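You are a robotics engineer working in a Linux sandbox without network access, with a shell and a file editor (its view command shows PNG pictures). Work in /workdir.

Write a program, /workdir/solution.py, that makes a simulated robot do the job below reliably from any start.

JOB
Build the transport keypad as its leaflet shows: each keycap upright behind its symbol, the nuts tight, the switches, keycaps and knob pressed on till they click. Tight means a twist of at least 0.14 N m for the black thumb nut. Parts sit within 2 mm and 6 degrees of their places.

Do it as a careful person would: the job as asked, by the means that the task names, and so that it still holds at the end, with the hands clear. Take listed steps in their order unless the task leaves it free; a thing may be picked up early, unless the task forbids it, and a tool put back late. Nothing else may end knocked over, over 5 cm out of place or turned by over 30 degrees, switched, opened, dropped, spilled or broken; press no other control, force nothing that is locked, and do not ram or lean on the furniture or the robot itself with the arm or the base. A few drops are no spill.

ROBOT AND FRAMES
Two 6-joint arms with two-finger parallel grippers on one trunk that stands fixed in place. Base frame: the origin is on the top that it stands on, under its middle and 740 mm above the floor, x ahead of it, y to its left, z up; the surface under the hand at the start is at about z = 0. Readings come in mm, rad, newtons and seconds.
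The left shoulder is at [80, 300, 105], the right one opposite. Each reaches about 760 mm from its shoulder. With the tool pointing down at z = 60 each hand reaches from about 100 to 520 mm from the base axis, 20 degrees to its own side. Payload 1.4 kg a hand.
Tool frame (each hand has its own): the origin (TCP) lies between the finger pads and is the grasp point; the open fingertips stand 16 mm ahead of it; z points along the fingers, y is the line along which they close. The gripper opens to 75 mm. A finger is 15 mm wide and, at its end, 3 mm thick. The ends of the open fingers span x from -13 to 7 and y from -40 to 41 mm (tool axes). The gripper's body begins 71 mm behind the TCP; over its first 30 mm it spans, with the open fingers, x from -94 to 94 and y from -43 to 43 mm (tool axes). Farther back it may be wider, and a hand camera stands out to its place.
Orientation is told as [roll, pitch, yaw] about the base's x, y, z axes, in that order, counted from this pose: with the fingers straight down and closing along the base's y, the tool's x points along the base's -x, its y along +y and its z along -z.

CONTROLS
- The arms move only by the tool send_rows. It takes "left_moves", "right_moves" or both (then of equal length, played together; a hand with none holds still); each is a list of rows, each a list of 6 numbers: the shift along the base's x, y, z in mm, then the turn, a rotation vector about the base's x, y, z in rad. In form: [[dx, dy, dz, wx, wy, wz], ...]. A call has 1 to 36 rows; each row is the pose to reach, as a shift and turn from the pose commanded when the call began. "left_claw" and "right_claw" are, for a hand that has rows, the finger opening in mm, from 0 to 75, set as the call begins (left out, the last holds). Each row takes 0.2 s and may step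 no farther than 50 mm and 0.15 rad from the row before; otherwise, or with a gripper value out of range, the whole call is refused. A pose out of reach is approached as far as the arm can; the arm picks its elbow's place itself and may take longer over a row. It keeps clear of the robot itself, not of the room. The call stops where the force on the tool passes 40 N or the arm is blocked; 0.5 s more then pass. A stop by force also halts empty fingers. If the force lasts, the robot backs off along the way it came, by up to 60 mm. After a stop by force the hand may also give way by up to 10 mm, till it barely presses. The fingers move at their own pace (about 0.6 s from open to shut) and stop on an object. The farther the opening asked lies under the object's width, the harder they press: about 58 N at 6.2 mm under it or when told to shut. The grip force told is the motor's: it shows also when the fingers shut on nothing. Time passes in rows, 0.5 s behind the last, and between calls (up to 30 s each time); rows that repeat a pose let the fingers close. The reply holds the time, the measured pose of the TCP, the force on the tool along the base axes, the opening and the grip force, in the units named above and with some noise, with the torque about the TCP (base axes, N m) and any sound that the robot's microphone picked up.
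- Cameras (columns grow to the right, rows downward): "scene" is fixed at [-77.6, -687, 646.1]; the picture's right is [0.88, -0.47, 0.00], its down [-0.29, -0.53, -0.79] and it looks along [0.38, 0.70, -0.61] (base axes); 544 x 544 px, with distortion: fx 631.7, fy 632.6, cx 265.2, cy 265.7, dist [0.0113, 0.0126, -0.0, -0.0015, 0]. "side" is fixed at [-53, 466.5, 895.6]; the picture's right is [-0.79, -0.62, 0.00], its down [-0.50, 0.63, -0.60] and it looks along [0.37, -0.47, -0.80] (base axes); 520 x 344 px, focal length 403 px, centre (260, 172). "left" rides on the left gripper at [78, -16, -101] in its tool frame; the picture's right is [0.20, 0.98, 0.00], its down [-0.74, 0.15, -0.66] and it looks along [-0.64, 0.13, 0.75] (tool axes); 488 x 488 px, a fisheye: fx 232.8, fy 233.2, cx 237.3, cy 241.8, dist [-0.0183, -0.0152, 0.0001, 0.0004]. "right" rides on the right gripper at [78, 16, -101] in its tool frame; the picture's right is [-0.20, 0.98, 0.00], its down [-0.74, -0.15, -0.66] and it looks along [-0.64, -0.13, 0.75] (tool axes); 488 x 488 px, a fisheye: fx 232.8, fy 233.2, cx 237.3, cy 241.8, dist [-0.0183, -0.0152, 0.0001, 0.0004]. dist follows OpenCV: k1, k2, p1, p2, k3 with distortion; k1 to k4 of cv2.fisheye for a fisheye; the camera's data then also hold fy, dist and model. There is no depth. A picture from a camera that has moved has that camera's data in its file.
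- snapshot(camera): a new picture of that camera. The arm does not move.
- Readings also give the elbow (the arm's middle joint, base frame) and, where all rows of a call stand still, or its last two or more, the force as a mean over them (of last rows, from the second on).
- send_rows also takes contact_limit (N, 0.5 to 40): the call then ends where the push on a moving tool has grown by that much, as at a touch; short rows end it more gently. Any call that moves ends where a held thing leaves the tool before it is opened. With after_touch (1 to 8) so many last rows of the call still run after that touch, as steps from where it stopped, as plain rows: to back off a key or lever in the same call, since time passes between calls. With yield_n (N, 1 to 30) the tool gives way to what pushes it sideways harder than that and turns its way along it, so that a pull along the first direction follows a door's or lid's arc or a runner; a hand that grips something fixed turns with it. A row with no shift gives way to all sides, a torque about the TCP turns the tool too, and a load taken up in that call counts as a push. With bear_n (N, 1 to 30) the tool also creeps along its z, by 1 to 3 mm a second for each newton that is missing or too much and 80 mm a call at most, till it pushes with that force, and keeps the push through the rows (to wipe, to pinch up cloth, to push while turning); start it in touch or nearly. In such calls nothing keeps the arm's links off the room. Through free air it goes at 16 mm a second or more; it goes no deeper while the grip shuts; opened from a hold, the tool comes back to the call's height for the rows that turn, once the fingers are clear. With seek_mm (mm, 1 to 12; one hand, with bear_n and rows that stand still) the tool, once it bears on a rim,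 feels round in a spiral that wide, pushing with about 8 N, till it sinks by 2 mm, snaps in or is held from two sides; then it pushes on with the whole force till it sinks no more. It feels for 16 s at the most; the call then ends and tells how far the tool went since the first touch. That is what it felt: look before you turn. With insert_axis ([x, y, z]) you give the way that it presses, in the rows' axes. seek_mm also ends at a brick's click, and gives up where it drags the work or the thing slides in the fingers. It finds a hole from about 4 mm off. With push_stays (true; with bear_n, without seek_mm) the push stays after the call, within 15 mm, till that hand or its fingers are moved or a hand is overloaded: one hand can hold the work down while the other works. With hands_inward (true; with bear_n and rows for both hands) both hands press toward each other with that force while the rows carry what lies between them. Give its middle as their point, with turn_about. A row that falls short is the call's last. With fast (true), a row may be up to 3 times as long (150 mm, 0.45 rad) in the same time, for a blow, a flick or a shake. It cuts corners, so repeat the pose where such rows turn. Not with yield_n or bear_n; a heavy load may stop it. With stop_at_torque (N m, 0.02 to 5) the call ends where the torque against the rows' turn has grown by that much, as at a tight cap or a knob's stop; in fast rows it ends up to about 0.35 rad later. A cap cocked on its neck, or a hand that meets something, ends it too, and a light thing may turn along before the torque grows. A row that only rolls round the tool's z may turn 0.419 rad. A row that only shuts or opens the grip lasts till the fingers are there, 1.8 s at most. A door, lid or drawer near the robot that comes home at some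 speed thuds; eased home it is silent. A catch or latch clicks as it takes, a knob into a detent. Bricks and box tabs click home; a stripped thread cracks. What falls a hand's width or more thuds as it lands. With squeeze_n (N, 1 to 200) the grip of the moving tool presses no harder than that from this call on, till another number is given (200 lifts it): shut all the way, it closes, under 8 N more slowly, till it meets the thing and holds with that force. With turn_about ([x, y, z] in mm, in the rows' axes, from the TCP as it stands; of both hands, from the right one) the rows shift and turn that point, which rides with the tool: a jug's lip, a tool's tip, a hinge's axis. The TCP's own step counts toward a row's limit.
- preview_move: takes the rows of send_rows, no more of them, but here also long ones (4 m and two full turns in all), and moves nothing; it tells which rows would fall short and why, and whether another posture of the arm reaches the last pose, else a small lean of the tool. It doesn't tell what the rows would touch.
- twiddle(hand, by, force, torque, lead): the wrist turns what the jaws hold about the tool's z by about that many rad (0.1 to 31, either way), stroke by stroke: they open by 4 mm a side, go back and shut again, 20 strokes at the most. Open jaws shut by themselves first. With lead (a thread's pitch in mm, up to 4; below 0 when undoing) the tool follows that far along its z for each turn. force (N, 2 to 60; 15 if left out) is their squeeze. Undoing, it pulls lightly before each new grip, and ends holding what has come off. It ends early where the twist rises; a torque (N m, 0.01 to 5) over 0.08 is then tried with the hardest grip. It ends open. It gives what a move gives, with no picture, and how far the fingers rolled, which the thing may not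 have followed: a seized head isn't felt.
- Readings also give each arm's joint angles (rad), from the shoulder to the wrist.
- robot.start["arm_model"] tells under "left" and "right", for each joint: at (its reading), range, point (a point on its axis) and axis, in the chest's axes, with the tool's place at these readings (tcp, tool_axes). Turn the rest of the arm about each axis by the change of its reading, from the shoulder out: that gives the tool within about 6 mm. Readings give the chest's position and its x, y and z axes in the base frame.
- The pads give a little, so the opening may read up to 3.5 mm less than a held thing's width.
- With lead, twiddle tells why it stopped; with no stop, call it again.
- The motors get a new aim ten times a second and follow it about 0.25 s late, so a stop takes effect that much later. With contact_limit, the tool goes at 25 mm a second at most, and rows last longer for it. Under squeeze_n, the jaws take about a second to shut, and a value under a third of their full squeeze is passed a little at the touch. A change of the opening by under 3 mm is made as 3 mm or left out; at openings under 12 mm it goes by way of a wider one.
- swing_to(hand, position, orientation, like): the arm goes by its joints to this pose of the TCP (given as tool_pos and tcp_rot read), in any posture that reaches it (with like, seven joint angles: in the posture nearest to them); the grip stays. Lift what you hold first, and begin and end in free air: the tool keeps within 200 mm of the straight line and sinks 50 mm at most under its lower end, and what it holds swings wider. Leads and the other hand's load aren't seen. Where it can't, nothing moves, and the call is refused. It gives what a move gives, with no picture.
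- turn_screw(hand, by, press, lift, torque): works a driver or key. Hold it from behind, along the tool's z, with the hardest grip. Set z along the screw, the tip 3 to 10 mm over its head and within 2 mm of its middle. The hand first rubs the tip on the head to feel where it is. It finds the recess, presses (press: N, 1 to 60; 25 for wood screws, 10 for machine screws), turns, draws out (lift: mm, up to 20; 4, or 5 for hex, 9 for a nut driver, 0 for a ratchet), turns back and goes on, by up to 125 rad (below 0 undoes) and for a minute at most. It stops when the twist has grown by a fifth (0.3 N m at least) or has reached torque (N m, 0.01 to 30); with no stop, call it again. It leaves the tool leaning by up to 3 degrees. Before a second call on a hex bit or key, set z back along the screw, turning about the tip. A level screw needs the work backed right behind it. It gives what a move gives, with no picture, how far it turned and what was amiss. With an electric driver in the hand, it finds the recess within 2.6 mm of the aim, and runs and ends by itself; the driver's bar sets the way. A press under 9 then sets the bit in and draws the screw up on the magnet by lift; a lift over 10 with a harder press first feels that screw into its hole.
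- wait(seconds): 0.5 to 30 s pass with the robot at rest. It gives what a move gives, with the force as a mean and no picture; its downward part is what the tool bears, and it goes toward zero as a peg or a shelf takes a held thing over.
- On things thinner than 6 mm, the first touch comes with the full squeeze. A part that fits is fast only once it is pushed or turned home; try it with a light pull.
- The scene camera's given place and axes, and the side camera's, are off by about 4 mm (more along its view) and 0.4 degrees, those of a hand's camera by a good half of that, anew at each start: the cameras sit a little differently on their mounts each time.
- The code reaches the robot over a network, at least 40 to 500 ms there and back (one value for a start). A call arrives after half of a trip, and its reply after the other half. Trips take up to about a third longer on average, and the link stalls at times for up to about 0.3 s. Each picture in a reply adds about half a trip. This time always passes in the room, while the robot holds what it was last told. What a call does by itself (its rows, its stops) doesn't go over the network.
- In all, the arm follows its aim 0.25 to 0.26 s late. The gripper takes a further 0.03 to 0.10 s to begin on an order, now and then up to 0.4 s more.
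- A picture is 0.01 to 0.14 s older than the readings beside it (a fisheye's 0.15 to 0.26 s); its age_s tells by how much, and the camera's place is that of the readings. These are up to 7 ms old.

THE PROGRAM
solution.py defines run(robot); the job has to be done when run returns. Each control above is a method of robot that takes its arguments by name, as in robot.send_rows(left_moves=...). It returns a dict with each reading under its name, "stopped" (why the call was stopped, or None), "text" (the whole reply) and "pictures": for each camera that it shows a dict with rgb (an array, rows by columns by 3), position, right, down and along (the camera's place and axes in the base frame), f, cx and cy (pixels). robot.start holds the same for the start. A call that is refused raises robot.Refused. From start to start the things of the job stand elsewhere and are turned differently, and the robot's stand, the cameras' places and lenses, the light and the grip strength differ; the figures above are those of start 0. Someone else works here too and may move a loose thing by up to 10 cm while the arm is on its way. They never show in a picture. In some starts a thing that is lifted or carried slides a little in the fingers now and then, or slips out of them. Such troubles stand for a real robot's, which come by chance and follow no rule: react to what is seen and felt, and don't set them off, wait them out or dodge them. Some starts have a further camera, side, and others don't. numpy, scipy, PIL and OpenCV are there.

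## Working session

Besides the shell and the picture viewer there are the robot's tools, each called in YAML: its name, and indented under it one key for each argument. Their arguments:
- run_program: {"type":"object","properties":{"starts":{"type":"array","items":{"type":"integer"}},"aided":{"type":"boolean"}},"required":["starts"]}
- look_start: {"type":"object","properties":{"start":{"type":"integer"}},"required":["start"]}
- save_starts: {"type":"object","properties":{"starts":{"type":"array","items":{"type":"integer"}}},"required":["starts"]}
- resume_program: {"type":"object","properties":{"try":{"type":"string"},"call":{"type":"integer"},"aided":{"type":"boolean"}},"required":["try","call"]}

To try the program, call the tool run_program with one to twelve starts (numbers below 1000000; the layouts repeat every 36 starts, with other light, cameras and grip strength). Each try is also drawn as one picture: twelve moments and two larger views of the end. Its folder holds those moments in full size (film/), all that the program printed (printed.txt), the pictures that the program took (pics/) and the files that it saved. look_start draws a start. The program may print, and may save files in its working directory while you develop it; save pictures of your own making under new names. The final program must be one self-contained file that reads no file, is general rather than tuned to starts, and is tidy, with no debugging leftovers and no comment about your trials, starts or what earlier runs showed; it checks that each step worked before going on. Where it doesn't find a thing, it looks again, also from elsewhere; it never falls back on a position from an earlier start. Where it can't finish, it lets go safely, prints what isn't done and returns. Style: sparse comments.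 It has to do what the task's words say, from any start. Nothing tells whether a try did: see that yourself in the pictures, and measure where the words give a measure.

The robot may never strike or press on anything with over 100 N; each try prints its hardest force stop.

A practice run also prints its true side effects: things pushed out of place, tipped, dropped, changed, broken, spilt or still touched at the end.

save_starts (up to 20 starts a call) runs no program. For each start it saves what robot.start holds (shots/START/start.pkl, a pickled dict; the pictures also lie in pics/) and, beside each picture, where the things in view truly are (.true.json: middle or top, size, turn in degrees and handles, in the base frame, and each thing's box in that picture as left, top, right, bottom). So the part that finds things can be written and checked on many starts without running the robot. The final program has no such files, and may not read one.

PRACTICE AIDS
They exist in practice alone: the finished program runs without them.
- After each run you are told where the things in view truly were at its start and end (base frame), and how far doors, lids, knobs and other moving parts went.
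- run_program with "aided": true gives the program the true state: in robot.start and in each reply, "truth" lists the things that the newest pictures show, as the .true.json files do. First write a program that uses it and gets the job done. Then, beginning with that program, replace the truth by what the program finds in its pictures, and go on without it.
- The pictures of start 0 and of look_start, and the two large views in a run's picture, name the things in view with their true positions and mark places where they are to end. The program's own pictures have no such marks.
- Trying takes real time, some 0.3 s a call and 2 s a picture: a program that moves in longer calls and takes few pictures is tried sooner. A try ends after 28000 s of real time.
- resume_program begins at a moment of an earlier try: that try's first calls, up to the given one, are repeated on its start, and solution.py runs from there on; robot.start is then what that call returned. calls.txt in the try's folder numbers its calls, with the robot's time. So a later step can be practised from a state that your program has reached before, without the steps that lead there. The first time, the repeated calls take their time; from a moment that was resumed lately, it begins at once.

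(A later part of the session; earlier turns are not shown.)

```bash
cd /workdir; cat src/d_parts.py src/e_map.py
```

```text
# ---------------------------------------------------------------- the parts

TABLE, WOOD, NAVY, GREEN = (130, 122, 115), (185, 142, 88), (40, 62, 95), (48, 78, 50)
BLACK, METAL = (32, 30, 28), (150, 147, 145)
BRASS, INK, CHALK, RED = (140, 95, 25), (55, 50, 42), (235, 218, 203), (180, 48, 40)
TIP = 16.
KEYS = [-87 + 23 * i for i in range(7)]
STUDS, ENCODER = (-115, 115), 83
BASE_TOP, BOSS_TOP, BOARD_TOP, PLATE_TOP, STUD_TOP = 13, 20.6, 22.3, 27.6, 40
BOARD, SPACER, PLATE, FLANGE, TRAY_TOP, RAIL_TOP = 1.6, 3.7, 1.6, 4.45, 8, 18


def arrow(back, tip, half=4.65):
    return np.array([(back, half), (back, -half), (tip, 0)])[::1 if tip > back else -1]


CAPS = {'grey': ((130, 124, 122), INK, [rect(1.8, 8.1, -3.55), arrow(4.35, -2.2, 4.1)]),
        'blue': ((64, 92, 146), CHALK, [arrow(5.4, 0.3), arrow(0.15, -5.2)]),
        'green': ((74, 136, 74), CHALK, [arrow(-3.8, 5.3, 4.4)]),
        'white': ((219, 204, 188), INK, [rect(7.85, 7.85)]),
        'red': ((173, 56, 47), CHALK, [disc(9.15)]),
        'yellow': ((212, 164, 55), INK, [arrow(-5.4, -0.3), arrow(-0.15, 5.2)]),
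        'purple': ((116, 66, 128), CHALK, [rect(3, 8.6, -2.45), rect(3, 8.6, 2.45)])}


def fingers(width, grow=0.):
    """The gripper in tool axes; grown, it only hides what lies behind it."""
    colour = HIDDEN if grow else (45, 40, 36)
    shape = [prism(HIDDEN, rect(110, 200, -41), -120, -66, weight=0)]
    for side in (1, -1):
        rings = []
        for x0, x1, y0, y1, z in ((-5.3, 6.6, -0.35, 2.35, 14.1), (-28.3, 6.7, 0.3, 6.9, -12.4), (-62, 7.2, 3, 24.6, -56.4)):
            o = rect(x1 - x0 + 2 * grow, y1 - y0 + 2 * grow, (x0 + x1) / 2, (y0 + y1 + width) / 2)
            rings.append((o if side > 0 else (o * (1, -1))[::-1], z + grow))
        shape += [Solid(colour, rings[1], rings[0]), Solid(colour, rings[2], rings[1])]
    return shape


def base_shape():
    wide, narrow = rect(260.5, 74, cut=1.6), rect(257.3, 70.8, cut=1.6)
    shape = [Solid(NAVY, (narrow, 3), (wide, 4.6), (wide, 11.4), (narrow, BASE_TOP))]
    shape += [prism(BLACK, rect(8, 36, x), BASE_TOP, 20) for x in (-60, 0, 60)]
    for x in STUDS:
        shape += [prism(BRASS, disc(18, x), BASE_TOP, BOSS_TOP, side=(25, 22, 12), crease=True),
                  Solid(ANY, (disc(4.4, x, n=8), BOSS_TOP), (disc(4.4, x, n=8), 39), (disc(2.8, x, n=8), STUD_TOP), weight=0.3)]
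    return shape + [decal(cap[0], rect(16, 8.6, x, -30.2), BASE_TOP) for x, cap in zip(KEYS, CAPS.values())]


def board_shape():
    shape = [prism(GREEN, rect(256, 50), -BOARD, 0)]
    shape += [prism(BRASS, disc(6.5, x, y, 8), 0, SPACER, side=(22, 24, 10), crease=True)
              for x in (-115, -52.5, 16.5, 115) for y in (-14, 14)]
    shape += [decal(ANY, disc(6, x, n=12), 0) for x in STUDS] + [decal((25, 35, 28), disc(3.2, x, n=8), 0) for x in KEYS]
    return shape + [prism((120, 115, 110), rect(12, 12, ENCODER), 0, 2.8, side=(20, 30, 20), crease=True),
                    prism(ANY, disc(6, ENCODER, n=8), 2.8, 17, weight=0.3)]


def plate_shape(below=(105, 80, 50)):
    holes = [rect(14, 14, x) for x in KEYS] + [disc(5.5, x, n=12) for x in STUDS] + [disc(8, ENCODER, n=12)]
    return [prism(METAL, rect(256, 50), -PLATE, 0)] + [decal(below, hole, 0) for hole in holes]


def tray_shape(rails):
    shape = [prism(WOOD, rect(308, 268), 0, TRAY_TOP, side=(135, 102, 62))]
    return shape + [prism(WOOD, rect(146, 8, 74, y), TRAY_TOP, RAIL_TOP, crease=True, weight=0.3) for y in rails]


def nut_shape():
    return [prism(BLACK, disc(14.2), 0, 4.5), prism(BLACK, disc(20.6), 4.5, 12.1), decal((8, 8, 8), disc(5.2, n=8), 12.1)]


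def switch_shape():
    return [prism(BLACK, rect(13.4, 13.4), 0, FLANGE, weight=0.3), prism((60, 52, 42), rect(15.8, 15.8), FLANGE, 6.15, weight=0.5),
            prism((205, 200, 190), rect(13.6, 13.6), 6.15, 10.95, side=(160, 152, 140), crease=True),
            prism(RED, rect(5.85, 5.85), 10.95, 12.35), prism(RED, rect(3, 3), 12.35, 15.15, weight=0.3)]


def cap_shape(colour, ink, symbol):
    return [Solid(colour, (rect(17.6, 17.6, cut=0.5), 0), (rect(14.75, 14.75, cut=0.5), 10), crease=True)] + [decal(ink, o, 10.4) for o in symbol]


def knob_shape():
    return [prism(ANY, disc(30, n=24), 0, 15.7, weight=0), decal((145, 143, 145), disc(30.2, n=24), 15.8)]


# ---------------------------------------------------------------- what is known

FLOOR = (.12, .12, .12, .002, .002, .002)
LYING = (10, 10, .1, .001, .001, .15)
NUDGED, SHOVED = (2, 2, 0, 0, 0, .05), (.4, .4, 0, 0, 0, .004)


class Belief:
    """One Kalman filter over the arms' errors and the poses of all things."""

    def __init__(self):
        self.P, self.members = np.zeros((0, 0)), []

    def join(self, member, size):
        n = len(self.P)
        self.P = np.pad(self.P, (0, size))
        self.members.append(member)
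        return slice(n, n + size)

    def reset(self, slot, spread):
        self.P[slot], self.P[:, slot] = 0, 0
        self.loosen(slot, spread)

    def loosen(self, slot, spread):
        self.P[slot, slot] += covariance(spread)

    def update(self, H, info, pull):
        PH = self.P @ H.T
        K = PH @ np.linalg.inv(np.eye(len(H)) + info @ H @ PH)
        self.P -= K @ info @ PH.T
        self.P = (self.P + self.P.T) / 2
        change = K @ pull
        for member in self.members:
            member.shift(change[member.slot])


def covariance(spread):
    spread = np.asarray(spread, float)
    return np.diag(spread ** 2) if spread.ndim == 1 else spread


class Thing:
    """A body whose pose T is kept relative to its parent: the table, a hand or another thing.

    play is the spread by which it may shift there unnoticed."""

    def __init__(self, belief, kind, shape, turns=1):
        self.belief, self.kind, self.shape, self.turns = belief, kind, shape, turns
        corners = np.vstack([s.A for s in shape])
        self.size, self.bottom = np.ptp(corners, axis=0), corners[:, 2].min()
        self.large = self.size[0] > 100
        self.parent = self.T = self.last = self.play = None
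        self.slot = belief.join(self, 6)

    def put(self, T, spread, parent=None, play=NUDGED):
        self.T, self.parent, self.play = T, parent, covariance(play)
        self.belief.reset(self.slot, spread)

    def lose(self):
        self.last, self.T, self.parent = self.pose[:3, 3], None, None

    def loosen(self, spread):
        self.belief.loosen(self.slot, spread)

    def shift(self, change):
        if self.T is not None:
            self.T = self.T @ twist(change)

    @property
    def known(self):
        return self.T is not None and (not isinstance(self.parent, Thing) or self.parent.known)

    @property
    def pose(self):
        return self.parent.pose @ self.T if self.parent else self.T

    def jacobian(self):
        J = carry(self.T) @ self.parent.jacobian() if self.parent else np.zeros((6, len(self.belief.P)))
        J[:, self.slot] += np.eye(6)
        return J


class Hand:
    """Where a hand and its camera truly are, given the readings.

    The errors are: foot pose, joint offsets, backlash, sag, a local remainder and the camera's mount."""

    SPREAD = np.array([[2, 2, 3, .02, .02, .001], [.03] * 6, [.003] * 6, [.012] * 6,
                       [.3, .3, .3, .003, .003, .003], [2, 2, 3, .006, .006, .006]])

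    def __init__(self, belief, name, start):
        self.belief, self.name, self.slot = belief, name, belief.join(self, 36)
        belief.reset(self.slot, self.SPREAD.ravel())
        self.errors, self.play = np.zeros((6, 6)), np.zeros(6)
        self.read = self.reading(start)
        self.q, self.width = inverse(name, self.read), start[name + '_width']
        self.mount = se3((inv(self.read) @ Picture(start['pictures'][name]).T)[:3, :3], (78, 16 if name == 'right' else -16, -101))

    def reading(self, reply):
        return se3(Rotation.from_euler('xyz', reply[self.name + '_tcp_rot']).as_matrix() @ DOWN, reply[self.name + '_tool_pos'])

    def shift(self, change):
        self.errors += change.reshape(6, 6)

    def follow(self, read):
        """Take a new reading: the backlash follows the joints and the local remainder fades."""
        q = inverse(self.name, read)
        self.play = np.clip(self.play + (q - self.q) / 0.003, -1, 1)
        fresh = 1 - np.exp(-abs(q - self.q).max() / 0.15)
        keep, P = np.sqrt(1 - fresh), self.belief.P
        local = slice(self.slot.start + 24, self.slot.start + 30)
        self.errors[4] *= keep
        P[local] *= keep
        P[:, local] *= keep
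        self.belief.loosen(self.slot, (self.SPREAD * np.array([[.01], [.01], [.01], [.01], [1], [0]])).ravel() * np.sqrt(fresh))
        self.read, self.q = read, q

    def chain(self, q):
        foot = at(*FEET[self.name]) @ twist(self.errors[0])
        frames = forward(foot, q)
        load = (frames[5][:3, 3] + frames[6][:3, 3]) / 2
        moment = np.array([np.cross(load - F[:3, 3], (0, 0, -1)) @ F[:3, a] / 300 for F, a in zip(frames, AXES)])
        frames = forward(foot, q + self.errors[1] + self.errors[2] * self.play + self.errors[3] * moment)
        return foot, frames, moment, frames[6] @ twist(self.errors[4])

    @property
    def pose(self):
        return self.chain(self.q)[-1]

    @property
    def lens(self):
        return self.mount @ twist(self.errors[5])

    def jacobian(self):
        foot, frames, moment, T = self.chain(self.q)
        joints = np.stack([carry(inv(F) @ T)[:, 3 + a] for F, a in zip(frames, AXES)], 1)
        J = np.zeros((6, len(self.belief.P)))
        J[:, self.slot][:, :30] = np.hstack([carry(inv(foot) @ T), joints, joints * self.play, joints * moment, np.eye(6)])
        return J

    def camera_jacobian(self):
        J = carry(self.lens) @ self.jacobian()
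        J[:, self.slot][:, 30:] += np.eye(6)
        return J

    def room(self, T):
        """How far the joints are from their limits at true tool poses, in rad."""
        foot = at(*FEET[self.name])
        q = inverse(self.name, foot @ inv(foot @ twist(self.errors[0])) @ T) - self.errors[1]
        return np.minimum(q - LOW, HIGH - q).min(-1)

    def as_read(self, goal):
        """The reading at which the hand is truly at goal."""
        read = goal
        for _ in range(3):
            read = read @ inv(self.chain(inverse(self.name, read))[-1]) @ goal
        return read
```

```bash
cd /workdir; cat src/g_see.py
```

```text
# ---------------------------------------------------------------- measuring

LARGE = {'base': (BASE_TOP, LYING), 'board': (18, (10, 10, 8, .2, .12, .1)), 'plate': (RAIL_TOP + PLATE, (10, 10, .3, .004, .004, .1))}
NEAR = 240


def tint(rgb):
    light = np.log(np.maximum(rgb, 0) + 10.)
    return light - light.mean(-1, keepdims=True)


def material(tints):
    return norm(tints[..., None, :] - tint(np.array([TABLE, WOOD, NAVY, GREEN]))).argmin(-1)


def colour_cast(pic):
    """How a camera tints the grey table top."""
    rgb = pic.rgb[20:240:3, 60:-60:3].reshape(-1, 3)
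    tints, cast = tint(rgb[rgb.min(1) > 50]) - tint(TABLE), np.zeros(3)
    for radius in (0.2, 0.15, 0.1):
        cast = np.median(np.vstack([tints[norm(tints - cast) < radius], cast]), 0)
    return cast


def roughness(thing, Z):
    """What no picture tells better: in a small thing, an error of size passes for distance."""
    coarse = 0.4 / thing.size[0]
    ray = np.r_[inv(Z)[:3, 3] * coarse, 0, 0, 0]
    return covariance(np.maximum(FLOOR, np.repeat([0, coarse], 3))) + np.outer(ray, ray)


class View:
    """One picture of a hand's camera, against which things are measured."""

    def __init__(self, arm, things, pic=None):
        self.arm, self.things, self.pic = arm, things, pic or arm.picture()

    @property
    def camera(self):
        return self.arm.pose @ self.arm.lens

    def scene(self, *without):
        to_camera = inv(self.camera)
        return [(fingers(self.arm.width, 1.2), inv(self.arm.lens))] + [
            (t.shape, to_camera @ t.pose) for t in self.things if t.known and t not in without]

    def accept(self, H, fit, floor):
        blunt = inv(np.eye(6) + fit.info @ covariance(floor))
        self.arm.belief.update(H, blunt @ fit.info, blunt @ fit.pull)

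    def fit_fingers(self):
        Z, P = inv(self.arm.lens), self.arm.belief.P
        H = np.zeros((6, len(P)))
        H[:, self.arm.slot][:, 30:] = -carry(Z)
        fit = Fit(self.pic, fingers(self.arm.width), Z, H @ P @ H.T + covariance(FLOOR), ground=(150, 130, 100), reach=(8, 4, 2))
        if fit.score > 0.5:
            self.accept(H, fit, FLOOR)

    def fit(self, thing):
        Z = inv(self.camera) @ thing.pose
        H = thing.jacobian() - carry(Z) @ self.arm.camera_jacobian()
        S = H @ self.arm.belief.P @ H.T
        doubt, others = np.sqrt(np.diag(S)) * np.repeat([1, thing.size[0] / 2], 3), self.scene(thing)
        S = S + roughness(thing, Z)
        start = search(self.pic, thing.shape, Z, np.clip(3 * doubt[:2].max(), 4, 16), others, TABLE)[1]
        tries = [(start, (3, 2, 2))]
        if thing.large and doubt.max() > 1.5:
            tries += [(T, (12, 8, 5, 3, 2)) for T in (start, Z)]
        fit = max((Fit(self.pic, thing.shape, Z, S, others, TABLE, reach, T) for T, reach in tries), key=lambda f: f.count)
        step = untwist(inv(Z) @ fit.T)
        fit.surprise = step @ np.linalg.solve(S, step)
        return H, fit

    def see(self, thing, least=0.42):
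        """Measure a thing where it is expected, or else as far off as it may have shifted."""
        belief, enough = thing.belief, 12
        kept = belief.P.copy()
        for scale in (0, 1, 15):
            thing.loosen(scale * thing.play)
            H, fit = self.fit(thing)
            if fit.score > least and fit.count > enough and fit.surprise < 25:
                self.accept(H, fit, roughness(thing, inv(self.camera) @ thing.pose))
                return True
            if fit.surprise < 25:
                enough, least = max(enough, 1.3 * fit.count), max(least, 0.5)
        belief.P = kept
        return False

    def covers(self, thing):
        """Whether enough of a thing shows near by to judge it."""
        x, y = np.meshgrid(*[np.linspace(-0.4, 0.4, 5) * side for side in thing.size[:2]])
        P = apply(inv(self.camera) @ thing.pose, np.stack([x, y, 0 * x + 8 * (not thing.large)], -1).reshape(-1, 3))
        hidden = cast(self.scene(thing), unit(P))[0] < norm(P) - 15
        shows = self.pic.inside(self.pic.pixel(P), 10) & ~hidden & (norm(P) < NEAR + 110 * thing.large)
        return shows.mean() > (0.5 if thing.large else 0.9)

    def trial(self, thing, T, spread):
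        """How a loose thing would fit if it lay near T; what is believed stays as it is."""
        belief = thing.belief
        kept = thing.T, belief.P.copy()
        thing.put(T, spread)
        fit = self.fit(thing)[1]
        thing.T, belief.P = kept
        return fit

    def rivals(self, thing, T):
        """Poses in which a large thing looks much as it does at T."""
        shifts = (0, 23, -23, 46, -46) if thing.kind in ('plate', 'board') else (0,)
        return [T @ at(x, yaw=yaw) for x in shifts for yaw in (0, np.pi)[:1 + (thing.kind in LARGE)]]

    def confirm(self, part):
        """See a loose part, making sure of its kind and of which way round it lies; it is lost if it isn't there."""
        if part.large:
            poses, spread = self.rivals(part, part.T), LARGE[part.kind][1]
            merits = np.array([self.trial(part, T, np.array(spread) / 3).count for T in poses])
            merits[0] *= 1.02
        else:
            turns, spread = at(yaw=np.arange(max(4 // part.turns, 1)) * np.pi / 2), LYING
            fitted = self.camera @ self.trial(part, part.T, (2, 2, .5, .01, .01, .1)).T
            poses, merits = part.T @ turns, -np.array([self.unlike(part, T) for T in fitted @ turns])
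            note('unlike', part.kind, -merits)
        if merits.argmax():
            part.put(poses[merits.argmax()], spread)
        if (part.large or merits.max() > -0.5) and self.see(part):
            return True
        part.lose()
        return False

    def overhead(self, z, grain, far):
        """The picture laid onto a level plane: places, colours, and colours and heights as expected."""
        C, steps = self.camera, np.arange(-far, far, grain)
        P = np.stack(np.broadcast_arrays(C[0, 3] + steps, C[1, 3] + steps[:, None], z), -1)
        rays = unit(apply(inv(C), P))
        uv = self.pic.pixel(rays)
        depth, expected = np.full(P.shape[:2], np.inf), np.full(P.shape, -1.)
        k = self.pic.inside(uv) & (norm(P - C[:3, 3]) < np.hypot(far, C[2, 3]))
        depth[k], expected[k], _ = cast(self.scene(), rays[k], TABLE)
        height = np.maximum(C[2, 3] + (rays @ C[2, :3]) * depth, 0)
        return P, self.pic.sample(uv), expected, np.where(expected[..., 0] < 0, np.inf, height)

    def find_large(self, thing, z, spread, within=np.inf):
        """Look for a thing's rectangle where its colour shows unexplained."""
        P, rgb, expected, height = self.overhead(z, 4, 480)
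        own = material(tint(thing.shape[0].colours[-1]))
        evidence = np.where(material(tint(rgb) - self.arm.cast) == own, material(tint(expected)) != own, -1.) * (height < z + 2)
        steps = np.arange(-10 - thing.size[0] // 6, 11 + thing.size[0] // 6) * 4
        best, covered = (0.4, None), any(t.parent is thing for t in self.things)
        for yaw in np.arange(-90, 90, 3) * DEG:
            edge = (abs(np.stack(np.meshgrid(steps, steps), -1) @ rz(yaw)[:2, :2]) - thing.size[:2] / 2).max(-1)
            inner, outer = (edge < 0) & (edge > -12 if covered else True), (edge > 4) & (edge < 16)
            match = cv2.filter2D(evidence, -1, (inner / inner.sum() - outer / outer.sum()) / 2, borderType=cv2.BORDER_CONSTANT)
            if match.max() > best[0] and abs(yaw) < within:
                best = match.max(), at(*P.reshape(-1, 3)[match.argmax(), :2], z * (z > BASE_TOP), yaw)
        if best[1] is None:
            return
        thing.put(max(self.rivals(thing, best[1]), key=lambda T: self.trial(thing, T, spread).count), spread)
        if not self.see(thing, 0.55):
            thing.T = None

    def spots(self):
        """Places, best first, where something small shows that is not known."""
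        P, rgb, _, height = self.overhead(16, 2, 220)
        light = np.log(rgb + 10.) - np.log(cv2.medianBlur(rgb.astype(np.uint8), 25) + 10.)
        odd = norm(light - 0.7 * light.mean(-1, keepdims=True)) * ~ndimage.binary_dilation(height > TRAY_TOP + 1, iterations=2)
        odd = ndimage.gaussian_filter(np.minimum(odd, 0.35), 2.5)
        peaks = (odd == ndimage.maximum_filter(odd, 11)) & (odd > 0.1) & (norm(P - self.camera[:3, 3]) < NEAR)
        return P[peaks][np.argsort(-odd[peaks])]

    def unlike(self, thing, T, blur=0.):
        """How far the picture's colours lie from those of a small thing at T."""
        Z, steps = inv(self.camera) @ T, np.linspace(-7, 7, 19)
        rays = unit(apply(Z, np.stack(np.broadcast_arrays(steps, steps[:, None], min(thing.size[2], 15) - 1), -1)))
        _, colour, owner = cast([(thing.shape, Z), (fingers(self.arm.width, 1.2), inv(self.arm.lens))], rays.reshape(-1, 3))
        k = ((owner == 0) & ~np.isnan(colour[:, 0])).reshape(rays.shape[:2])
        if k.mean() < 0.6:
            return np.inf
        soft = lambda rgb, sigma: ndimage.gaussian_filter(np.where(k[..., None], rgb, 0), (sigma, sigma, 0))[k] / \
            ndimage.gaussian_filter(k * 1., sigma)[k, None]
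        seen, meant = self.pic.sample(self.pic.pixel(rays)), colour.reshape(rays.shape)
        light = np.log((soft(seen, blur) + 20).mean(1) / (soft(meant, np.hypot(norm(Z[:3, 3]) / 200, blur)) + 20).mean(1))
        hue = norm(tint(soft(seen, blur + 3)) - self.arm.cast - tint(soft(meant, blur + 3))).mean()
        return hue + 0.5 * light.std() + 0.2 * max(abs(light.mean()) - 0.3, 0)

    def find_small(self, parts, wanted, ground):
        """Try each kind of part on every unexplained spot."""
        kinds = {part.kind: part for part in parts}.values()
        for x, y, _ in self.spots()[:14]:
            if all(part.T is not None for part in wanted):
                break
            T, guesses, others = at(x, y, ground(x, y)), [], self.scene()
            rough = [self.unlike(part, T, 6) for part in kinds]
            for part in (p for p, o in zip(kinds, rough) if o < min(min(rough) + 0.15, 0.5)):
                yaws = np.arange(0, np.pi / 2 - 0.01, np.pi / 8)[:1 if part.turns > 4 else 4]
                Z = max((search(self.pic, part.shape, Z, 6, others, TABLE) for Z in inv(self.camera) @ T @ at(yaw=yaws)), key=lambda m: m[0])[1]
                fit = Fit(self.pic, part.shape, Z, (3, 3, 1, .01, .01, .2), others, TABLE, (3, 2, 2))
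                for pose in self.camera @ fit.T @ at(yaw=np.arange(max(4 // part.turns, 1)) * np.pi / 2):
                    guesses.append((0.3 * fit.score - self.unlike(part, pose), part.kind, at(*pose[:2, 3], T[2, 3], yaw_of(pose))))
            merit, kind, T = max(guesses, key=lambda g: g[0], default=(-1, None, None))
            missing = [part for part in wanted if part.kind == kind and part.T is None]
            note('spot', round(x), round(y), kind, merit)
            if missing and merit > -0.2:
                missing[0].put(T, LYING)
                if not self.see(missing[0]):
                    missing[0].T = None
```

```bash
cd /workdir; cat src/a_geo.py src/a_zdev.py src/b_kin.py src/c_cam.py
```

```text
"""Builds the transport keypad: circuit board, switch plate, nuts, switches, keycaps, knob."""
import contextlib
import itertools
from functools import cached_property

import cv2
import numpy as np
from numpy.linalg import inv
from scipy import ndimage
from scipy.spatial.transform import Rotation

# ---------------------------------------------------------------- geometry

DOWN = np.diag([-1., 1., -1.])
DEG = np.pi / 180


def rx(a):
    c, s = np.cos(a), np.sin(a)
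    return np.array([[1, 0, 0], [0, c, -s], [0, s, c]])


def ry(a):
    c, s = np.cos(a), np.sin(a)
    return np.array([[c, 0, s], [0, 1, 0], [-s, 0, c]])


def rz(a):
    c, s = np.cos(a), np.sin(a)
    return np.array([[c, -s, 0], [s, c, 0], [0, 0, 1]])


def se3(R, p):
    T = np.eye(4)
    T[:3, :3], T[:3, 3] = R, p
    return T


def at(x=0., y=0., z=0., yaw=0.):
    """An upright pose; arrays give a stack of them."""
    T = np.zeros(np.broadcast(x, y, z, yaw).shape + (4, 4)) + np.eye(4)
    T[..., 0, 0] = T[..., 1, 1] = np.cos(yaw)
    T[..., 0, 1], T[..., 1, 0] = -np.sin(yaw), np.sin(yaw)
    T[..., 0, 3], T[..., 1, 3], T[..., 2, 3] = x, y, z
    return T


def down(x=0., y=0., z=0., yaw=0.):
    return at(x, y, z, yaw) @ se3(DOWN, (0, 0, 0))


def up(T, height):
    return at(z=height) @ T


def apply(T, P):
    P = np.asarray(P, float)
    return P @ np.swapaxes(T[..., :3, :3], -1, -2) + (T[..., None, :3, 3] if P.ndim > 1 else T[..., :3, 3])


def turn(w):
    return Rotation.from_rotvec(np.array(w, float)).as_matrix()


def rotvec(R):
    return Rotation.from_matrix(R).as_rotvec()


def twist(v):
    return se3(turn(v[3:6]), v[:3])


def untwist(T):
    return np.r_[T[:3, 3], rotvec(T[:3, :3])]


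def yaw_of(T):
    return np.arctan2(T[..., 1, 0], T[..., 0, 0])


def tilt_of(T):
    return np.arccos(np.clip(abs(T[..., 2, 2]), 0, 1))


def wrap(a, period=2 * np.pi):
    return (a + period / 2) % period - period / 2


def norm(v):
    return np.linalg.norm(v, axis=-1)


def unit(v):
    return v / (norm(v)[..., None] + 1e-12)


def carry(T):
    """Takes a small motion given in the axes T is placed in to T's own axes."""
    R, A = T[:3, :3].T, np.zeros((6, 6))
    A[:3, :3] = A[3:, 3:] = R
    A[:3, 3:] = R @ np.cross(np.eye(3), T[:3, 3]).T
    return A



def note(*words):
    pass

# ---------------------------------------------------------------- arm kinematics

FEET = {'left': np.array([60., 300., 105.]), 'right': np.array([60., -300., 105.])}
UPPER, FORE, CRANK = 264., np.hypot(245, 60), np.arctan2(60, 245)
WRIST = np.array([-44, 0, -166.25])
AXES = (2, 1, 1, 1, 0, 2)
LOW = np.array([-1.9, -1.45, 0.42, -1.48, -1.4, -1.98])
HIGH = np.array([1.9, 1.95, 3.0, 1.48, 1.4, 1.98])
STIFFNESS = np.array([80, 80, 80, 10, 10, 10]) * 1000.


def forward(foot, q):
    """The frames of the six joints and of the tool."""
    frames = [foot @ at(yaw=q[0])]
    for R, p in ((ry(q[1]), (20, 0, 0)), (ry(q[2] - np.pi / 2), (0, 0, UPPER)), (ry(q[3] - np.pi / 2), (245, 0, 60)),
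                 (rx(q[4]), (0, 0, -74)), (rz(q[5]), (0, 0, 0)), (DOWN, WRIST)):
        frames.append(frames[-1] @ se3(R, p))
    return frames


def inverse(hand, T):
    """Joint angles for tool poses; one out of reach gives angles beyond the limits."""
    x, y, z = np.moveaxis(apply(T, WRIST) - FEET[hand], -1, 0)
    swing = np.arctan2(y, x)
    M = at(yaw=-swing)[..., :3, :3] @ T[..., :3, :3] @ DOWN
    pitch, lean, roll = np.arctan2(M[..., 0, 2], M[..., 2, 2]), np.arcsin(-M[..., 1, 2]), np.arctan2(M[..., 1, 0], M[..., 1, 1])
    out, high = np.hypot(x, y) + 74 * np.sin(pitch) - 20, z + 74 * np.cos(pitch)
    span = np.hypot(out, high)
    bend = np.arccos(np.clip((UPPER ** 2 + FORE ** 2 - span ** 2) / (2 * UPPER * FORE), -1, 1))
    lift = np.arctan2(out, high) - np.arccos(np.clip((UPPER ** 2 + span ** 2 - FORE ** 2) / (2 * UPPER * span), -1, 1))
    elbow = np.pi - bend + CRANK
    return np.stack([swing, lift, elbow, pitch + np.pi - lift - elbow, lean, roll], -1)


def loaded(hand, T, force):
    """The pose to aim at so that the soft joints push straight down with force at T."""
    foot, q = at(*FEET[hand]), inverse(hand, T)
    moments = [np.cross((T - F)[:3, 3], (0, 0, -force)) @ F[:3, a] for F, a in zip(forward(foot, q), AXES)]
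    return forward(foot, q + moments / STIFFNESS)[-1]

# ---------------------------------------------------------------- cameras and shapes

class Picture:
    def __init__(self, data):
        self.rgb = np.asarray(data['rgb'])[..., :3].astype(np.float32)
        self.f = np.array([data['f'], data.get('fy', data['f'])])
        self.c = np.array([data['cx'], data['cy']])
        self.model, self.k = data.get('model'), data.get('dist')
        u, _, vt = np.linalg.svd(np.array([data['right'], data['down'], data['along']]).T)
        self.T = se3(u @ vt, data['position'])

    def pixel(self, P):
        P = np.asarray(P, float)
        if self.model == 'fisheye':
            r = np.hypot(P[..., 0], P[..., 1]) + 1e-9
            t = np.arctan2(r, P[..., 2])
            return P[..., :2] * (t * self.bulge(t) / r)[..., None] * self.f + self.c
        m = P[..., :2] / np.maximum(P[..., 2:], 1e-3)
        if self.model:
            k1, k2, p1, p2, k3 = self.k
            x, y = m[..., 0], m[..., 1]
            s = np.minimum(x * x + y * y, 2)
            g = 1 + s * (k1 + s * (k2 + s * k3))
            m = np.stack([x * g + 2 * p1 * x * y + p2 * (s + 2 * x * x),
                          y * g + p1 * (s + 2 * y * y) + 2 * p2 * x * y], -1)
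        return m * self.f + self.c

    def bulge(self, t):
        s, k = np.minimum(t * t, 2.5), self.k
        return 1 + s * (k[0] + s * (k[1] + s * (k[2] + s * k[3])))

    def ray(self, uv):
        m = (np.asarray(uv, float) - self.c) / self.f
        if self.model != 'fisheye':
            v = np.concatenate([m, np.ones_like(m[..., :1])], -1)
            for _ in range(3):
                v[..., :2] += (uv - self.pixel(v)) / self.f
            return unit(v)
        t = d = norm(m) + 1e-9
        for _ in range(6):
            t = d / self.bulge(t)
        return np.concatenate([m * (np.sin(t) / d)[..., None], np.cos(t)[..., None]], -1)

    def inside(self, uv, margin=3):
        h, w = self.rgb.shape[:2]
        ok = (uv > margin).all(-1) & (uv < np.array([w, h]) - 1 - margin).all(-1)
        if self.model == 'fisheye':
            ok &= norm(uv - self.c) < RIM - margin
        return ok

    @cached_property
    def gradient(self):
        soft = cv2.GaussianBlur(self.rgb, (0, 0), 0.7)
        level = cv2.GaussianBlur(self.rgb, (0, 0), 4) + 30
        return [cv2.Sobel(soft, -1, 1 - a, a, scale=1 / 8) / level for a in (0, 1)]

    def sample(self, uv, image=None):
        uv = np.ascontiguousarray(uv, np.float32)
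        return cv2.remap(self.rgb if image is None else image, uv[..., 0], uv[..., 1], cv2.INTER_LINEAR)


RIM = 244
ANY = (np.nan,) * 3
HIDDEN = (-1., -1., -1.)


def rect(w, d, x=0., y=0., cut=0.):
    a, b = w / 2, d / 2
    if not cut:
        return np.array([(a, -b), (a, b), (-a, b), (-a, -b)]) + (x, y)
    return np.array([(a - cut, -b), (a, cut - b), (a, b - cut), (a - cut, b),
                     (cut - a, b), (-a, b - cut), (-a, cut - b), (cut - a, -b)]) + (x, y)


def disc(d, x=0., y=0., n=16):
    a = np.arange(n) * 2 * np.pi / n
    return np.stack([np.cos(a), np.sin(a)], 1) * d / (1 + np.cos(np.pi / n)) + (x, y)


class Solid:
    """A convex body through stacked outlines [(outline, z), ...]."""

    def __init__(self, colour, *rings, side=None, crease=False, weight=1.):
        V = np.array([np.c_[o, np.broadcast_to(z, len(o))] for o, z in rings], float)
        m, n = V.shape[:2]
        nxt, i = np.roll(V, -1, 1), np.arange(n)
        N = unit(np.cross(nxt[:-1] + nxt[1:] - V[:-1] - V[1:], V[1:] + nxt[1:] - V[:-1] - nxt[:-1])).reshape(-1, 3)
        self.N = np.vstack([N, (0, 0, -1), (0, 0, 1)])
        self.d = (self.N @ V.reshape(-1, 3).T).max(1)
        band = [np.full(n, len(N))] + [k * n + i for k in range(m - 1)] + [np.full(n, len(N) + 1)]
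        self.A = np.vstack([V.reshape(-1, 3), V[:-1].reshape(-1, 3)])
        self.B = np.vstack([nxt.reshape(-1, 3), V[1:].reshape(-1, 3)])
        self.F = np.vstack([np.c_[band[k], band[k + 1]] for k in range(m)]
                           + [np.c_[np.roll(b, 1), b] for b in band[1:-1]])
        self.crease = crease & (self.F[:, 1] == len(N) + 1)
        up = np.clip(self.N[:, 2:], 0, 1)
        self.colours = np.array(colour) * (1 if colour is HIDDEN else 0.5 + 0.5 * up) * np.ones_like(up)
        if side is not None:
            self.colours[:-1] = side
        self.centre = V.reshape(-1, 3).mean(0)
        self.radius = norm(V - self.centre).max() + 1e-3
        self.weight = weight


def prism(colour, outline, z0, z1, **kw):
    return Solid(colour, (outline, z0), (outline, z1), **kw)


def decal(colour, outline, z, **kw):
    return prism(colour, outline, z, z + 0.03, side=colour, **kw)


def cast(scene, rays, ground=ANY):
    """Distance, colour and scene index of what each camera ray meets first."""
    far = np.full(len(rays), np.inf)
    colour = np.tile(np.array(ground, float), (len(rays), 1))
    owner = np.full(len(rays), -1)
    for index, (shape, T) in enumerate(scene):
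        eye, D = inv(T)[:3, 3], rays @ T[:3, :3]
        for s in shape:
            c = s.centre - eye
            k = np.nonzero(c @ c - np.maximum(D @ c, 0) ** 2 < s.radius ** 2)[0]
            if not len(k):
                continue
            slope = D[k] @ s.N.T
            t = (s.d - s.N @ eye) / np.where(abs(slope) < 1e-9, 1e-9, slope)
            enter = np.where(slope <= -1e-9, t, -np.inf)
            face, t0 = enter.argmax(1), enter.max(1)
            hit = (t0 <= np.where(slope > -1e-9, t, np.inf).min(1)) & (t0 > 0) & (t0 < far[k])
            k = k[hit]
            far[k], colour[k], owner[k] = t0[hit], s.colours[face[hit]], index
    return far, colour, owner


def contour(pic, shape, T, others=(), ground=ANY, step=2.5):
    """Visible edge points of a shape: place, picture normal, expected colour step, weight."""
    eye = inv(T)[:3, 3]
    A, B, W, ids = [], [], [], []
    for n, s in enumerate(shape):
        front = (s.N @ eye > s.d)[s.F]
        k = np.nonzero((front[:, 0] != front[:, 1]) | (s.crease & front[:, 1]))[0] if s.weight else []
        A.append(s.A[k]), B.append(s.B[k]), W.append(np.full(len(k), s.weight)), ids.append(np.c_[[n] * len(k), k])
    A, B, W, ids = np.vstack(A), np.vstack(B), np.concatenate(W), np.vstack(ids)
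    length = np.minimum(norm(pic.pixel(apply(T, A)) - pic.pixel(apply(T, B))), 500)
    count = np.where(length > 0.7, np.maximum(np.round(length / step), 1), 0).astype(int)
    e = np.repeat(np.arange(len(A)), count)
    t = (np.arange(len(e)) - np.repeat(np.cumsum(count) - count, count) + 0.5) / count[e]
    P = A[e] + (B - A)[e] * t[:, None]
    Pc = apply(T, P)
    uv = pic.pixel(Pc)
    along = unit(pic.pixel(apply(T, P + 0.1 * unit(B - A)[e])) - uv)
    normal = along[:, ::-1] * (1, -1)
    k = np.nonzero(pic.inside(uv) & (Pc[:, 2] > 0))[0]
    rays = np.vstack([unit(Pc[k]), pic.ray(uv[k] + 0.8 * normal[k]), pic.ray(uv[k] - 0.8 * normal[k])])
    far, colour, _ = cast([(shape, T), *others], rays, ground)
    colour = colour.reshape(3, -1, 3)
    jump = np.log((colour[1] + 20) / (colour[2] + 20))
    seen = (far[:len(k)] > norm(Pc[k]) - 0.5) & ~(colour[1:, :, 0] < 0).any(0) & ~(norm(jump) < 0.15)
    jump = unit(jump - 0.5 * jump.mean(1, keepdims=True))
    k = k[seen]
    weight = (W * np.minimum(length / np.maximum(count, 1) / step, 1))[e]
    pic.ids = np.c_[ids[e], t][k]
    return P[k], normal[k], jump[seen], weight[k]


def find_edges(pic, uv, normal, jump, reach):
    """Offset along each normal to the best matching edge, and that edge's strength."""
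    s = np.arange(-reach - 1.5, reach + 1.51, 0.5)
    line = uv[:, None] + normal[:, None] * s[:, None]
    along = (normal[:, ::-1] * (1, -1))[:, None]
    profile = (pic.sample(line) + pic.sample(line + 0.8 * along) + pic.sample(line - 0.8 * along)) / 3
    profile /= profile.mean(1, keepdims=True) + 30
    g = profile[:, 4:] - profile[:, :-4] + 0.6 * (profile[:, 3:-1] - profile[:, 1:-3])
    s = s[2:-2]
    g = np.where(np.isnan(jump[:, :1]), norm(g), np.einsum('nsc,nc->ns', g, jump))
    peak = (g[:, 1:-1] >= g[:, :-2]) & (g[:, 1:-1] > g[:, 2:]) & pic.inside(line[:, 3:-3], 2)
    merit = np.where(peak, np.sqrt(np.clip(g[:, 1:-1], 0, 1)) * np.exp(-0.7 * (s[1:-1] / reach) ** 2), 0)
    j, i = merit.argmax(1) + 1, np.arange(len(uv))
    a, b, c = g[i, j - 1], g[i, j], g[i, j + 1]
    offset = s[j] + 0.25 * np.clip((a - c) / np.minimum(a - 2 * b + c, -1e-6), -1, 1)
    return offset, np.where(merit.max(1) > 0, b, 0)


def search(pic, shape, T, span, others=(), ground=ANY, grain=1.3):
    """Slides a shape by up to span in its own plane; gives the best match of its edges and the pose there."""
    P, normal, jump, w = contour(pic, shape, T, others, ground)
    if len(P) < 10:
        return 0., T
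    k = slice(None, None, len(P) // 120 + 1)
    P, normal, jump, w = P[k], normal[k], jump[k], w[k]
    uv = pic.pixel(apply(T, P))
    slope = np.stack([pic.pixel(apply(T, P + a)) - uv for a in np.eye(3)[:2]])
    steps = np.minimum(np.ceil(span * np.median(norm(slope), 1) / grain), 25).astype(int)
    grid = np.stack(np.meshgrid(*[np.linspace(-span, span, 2 * n + 1) for n in steps]), -1).reshape(-1, 2)
    U = uv + np.tensordot(grid, slope, 1)
    g = sum(pic.sample(U, pic.gradient[a]) * normal[:, a, None].astype(np.float32) for a in (0, 1))
    match, unknown = np.einsum('mnc,nc->mn', g, jump.astype(np.float32)), np.isnan(jump[:, 0])
    match[:, unknown] = 0.7 * norm(g[:, unknown])
    score = np.tanh(match / 0.05) @ w / w.sum() * (1 - 0.08 * (norm(grid) / span) ** 2)
    return score.max(), T @ at(*grid[score.argmax()])


class Fit:
    """Pose T of a shape in a camera's frame, pulled onto the picture's edges.

    slack is the prior spread of the pose about its first guess, in the shape's axes, as six sigmas or a covariance."""

    def __init__(self, pic, shape, T, slack, others=(), ground=ANY, reach=(6, 3, 2), start=None):
        prior = np.linalg.inv(covariance(slack))
        self.T, self.score, self.count = T if start is None else start, 0., 0.
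        for r in reach:
            P, normal, jump, w = contour(pic, shape, self.T, others, ground)
            if len(P) < 6:
                self.score = self.count = 0.
                return
            uv = pic.pixel(apply(self.T, P))
            offset, strength = find_edges(pic, uv, normal, jump, r)
            goal = (uv * normal).sum(1) + offset
            trust = w * np.clip((strength - 0.06) / 0.25, 0, 1)
            for scale in np.geomspace(r, max(r / 4, 0.5), 4):
                Pc = apply(self.T, P)
                uv = pic.pixel(Pc)
                miss = goal - (uv * normal).sum(1)
                G = np.stack([((pic.pixel(Pc + 0.01 * a) - uv) * normal).sum(1) / 0.01 for a in self.T[:3, :3].T], 1)
                J = np.c_[G, np.cross(P, G)]
                k = trust / (1 + (miss / scale) ** 2) ** 2 / 0.6 ** 2
                self.info = J.T @ (J * k[:, None])
                move = np.linalg.solve(self.info + prior, J.T @ (k * miss) - prior @ untwist(inv(T) @ self.T))
                self.T = self.T @ twist(move)
        self.pull = (self.info + prior) @ untwist(inv(T) @ self.T)
        self.count = (trust * np.exp(-0.5 * (miss / 0.8) ** 2)).sum()
        self.score = self.count / w.sum()
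        self.detail = P, normal, goal, trust, miss, pic.ids
```

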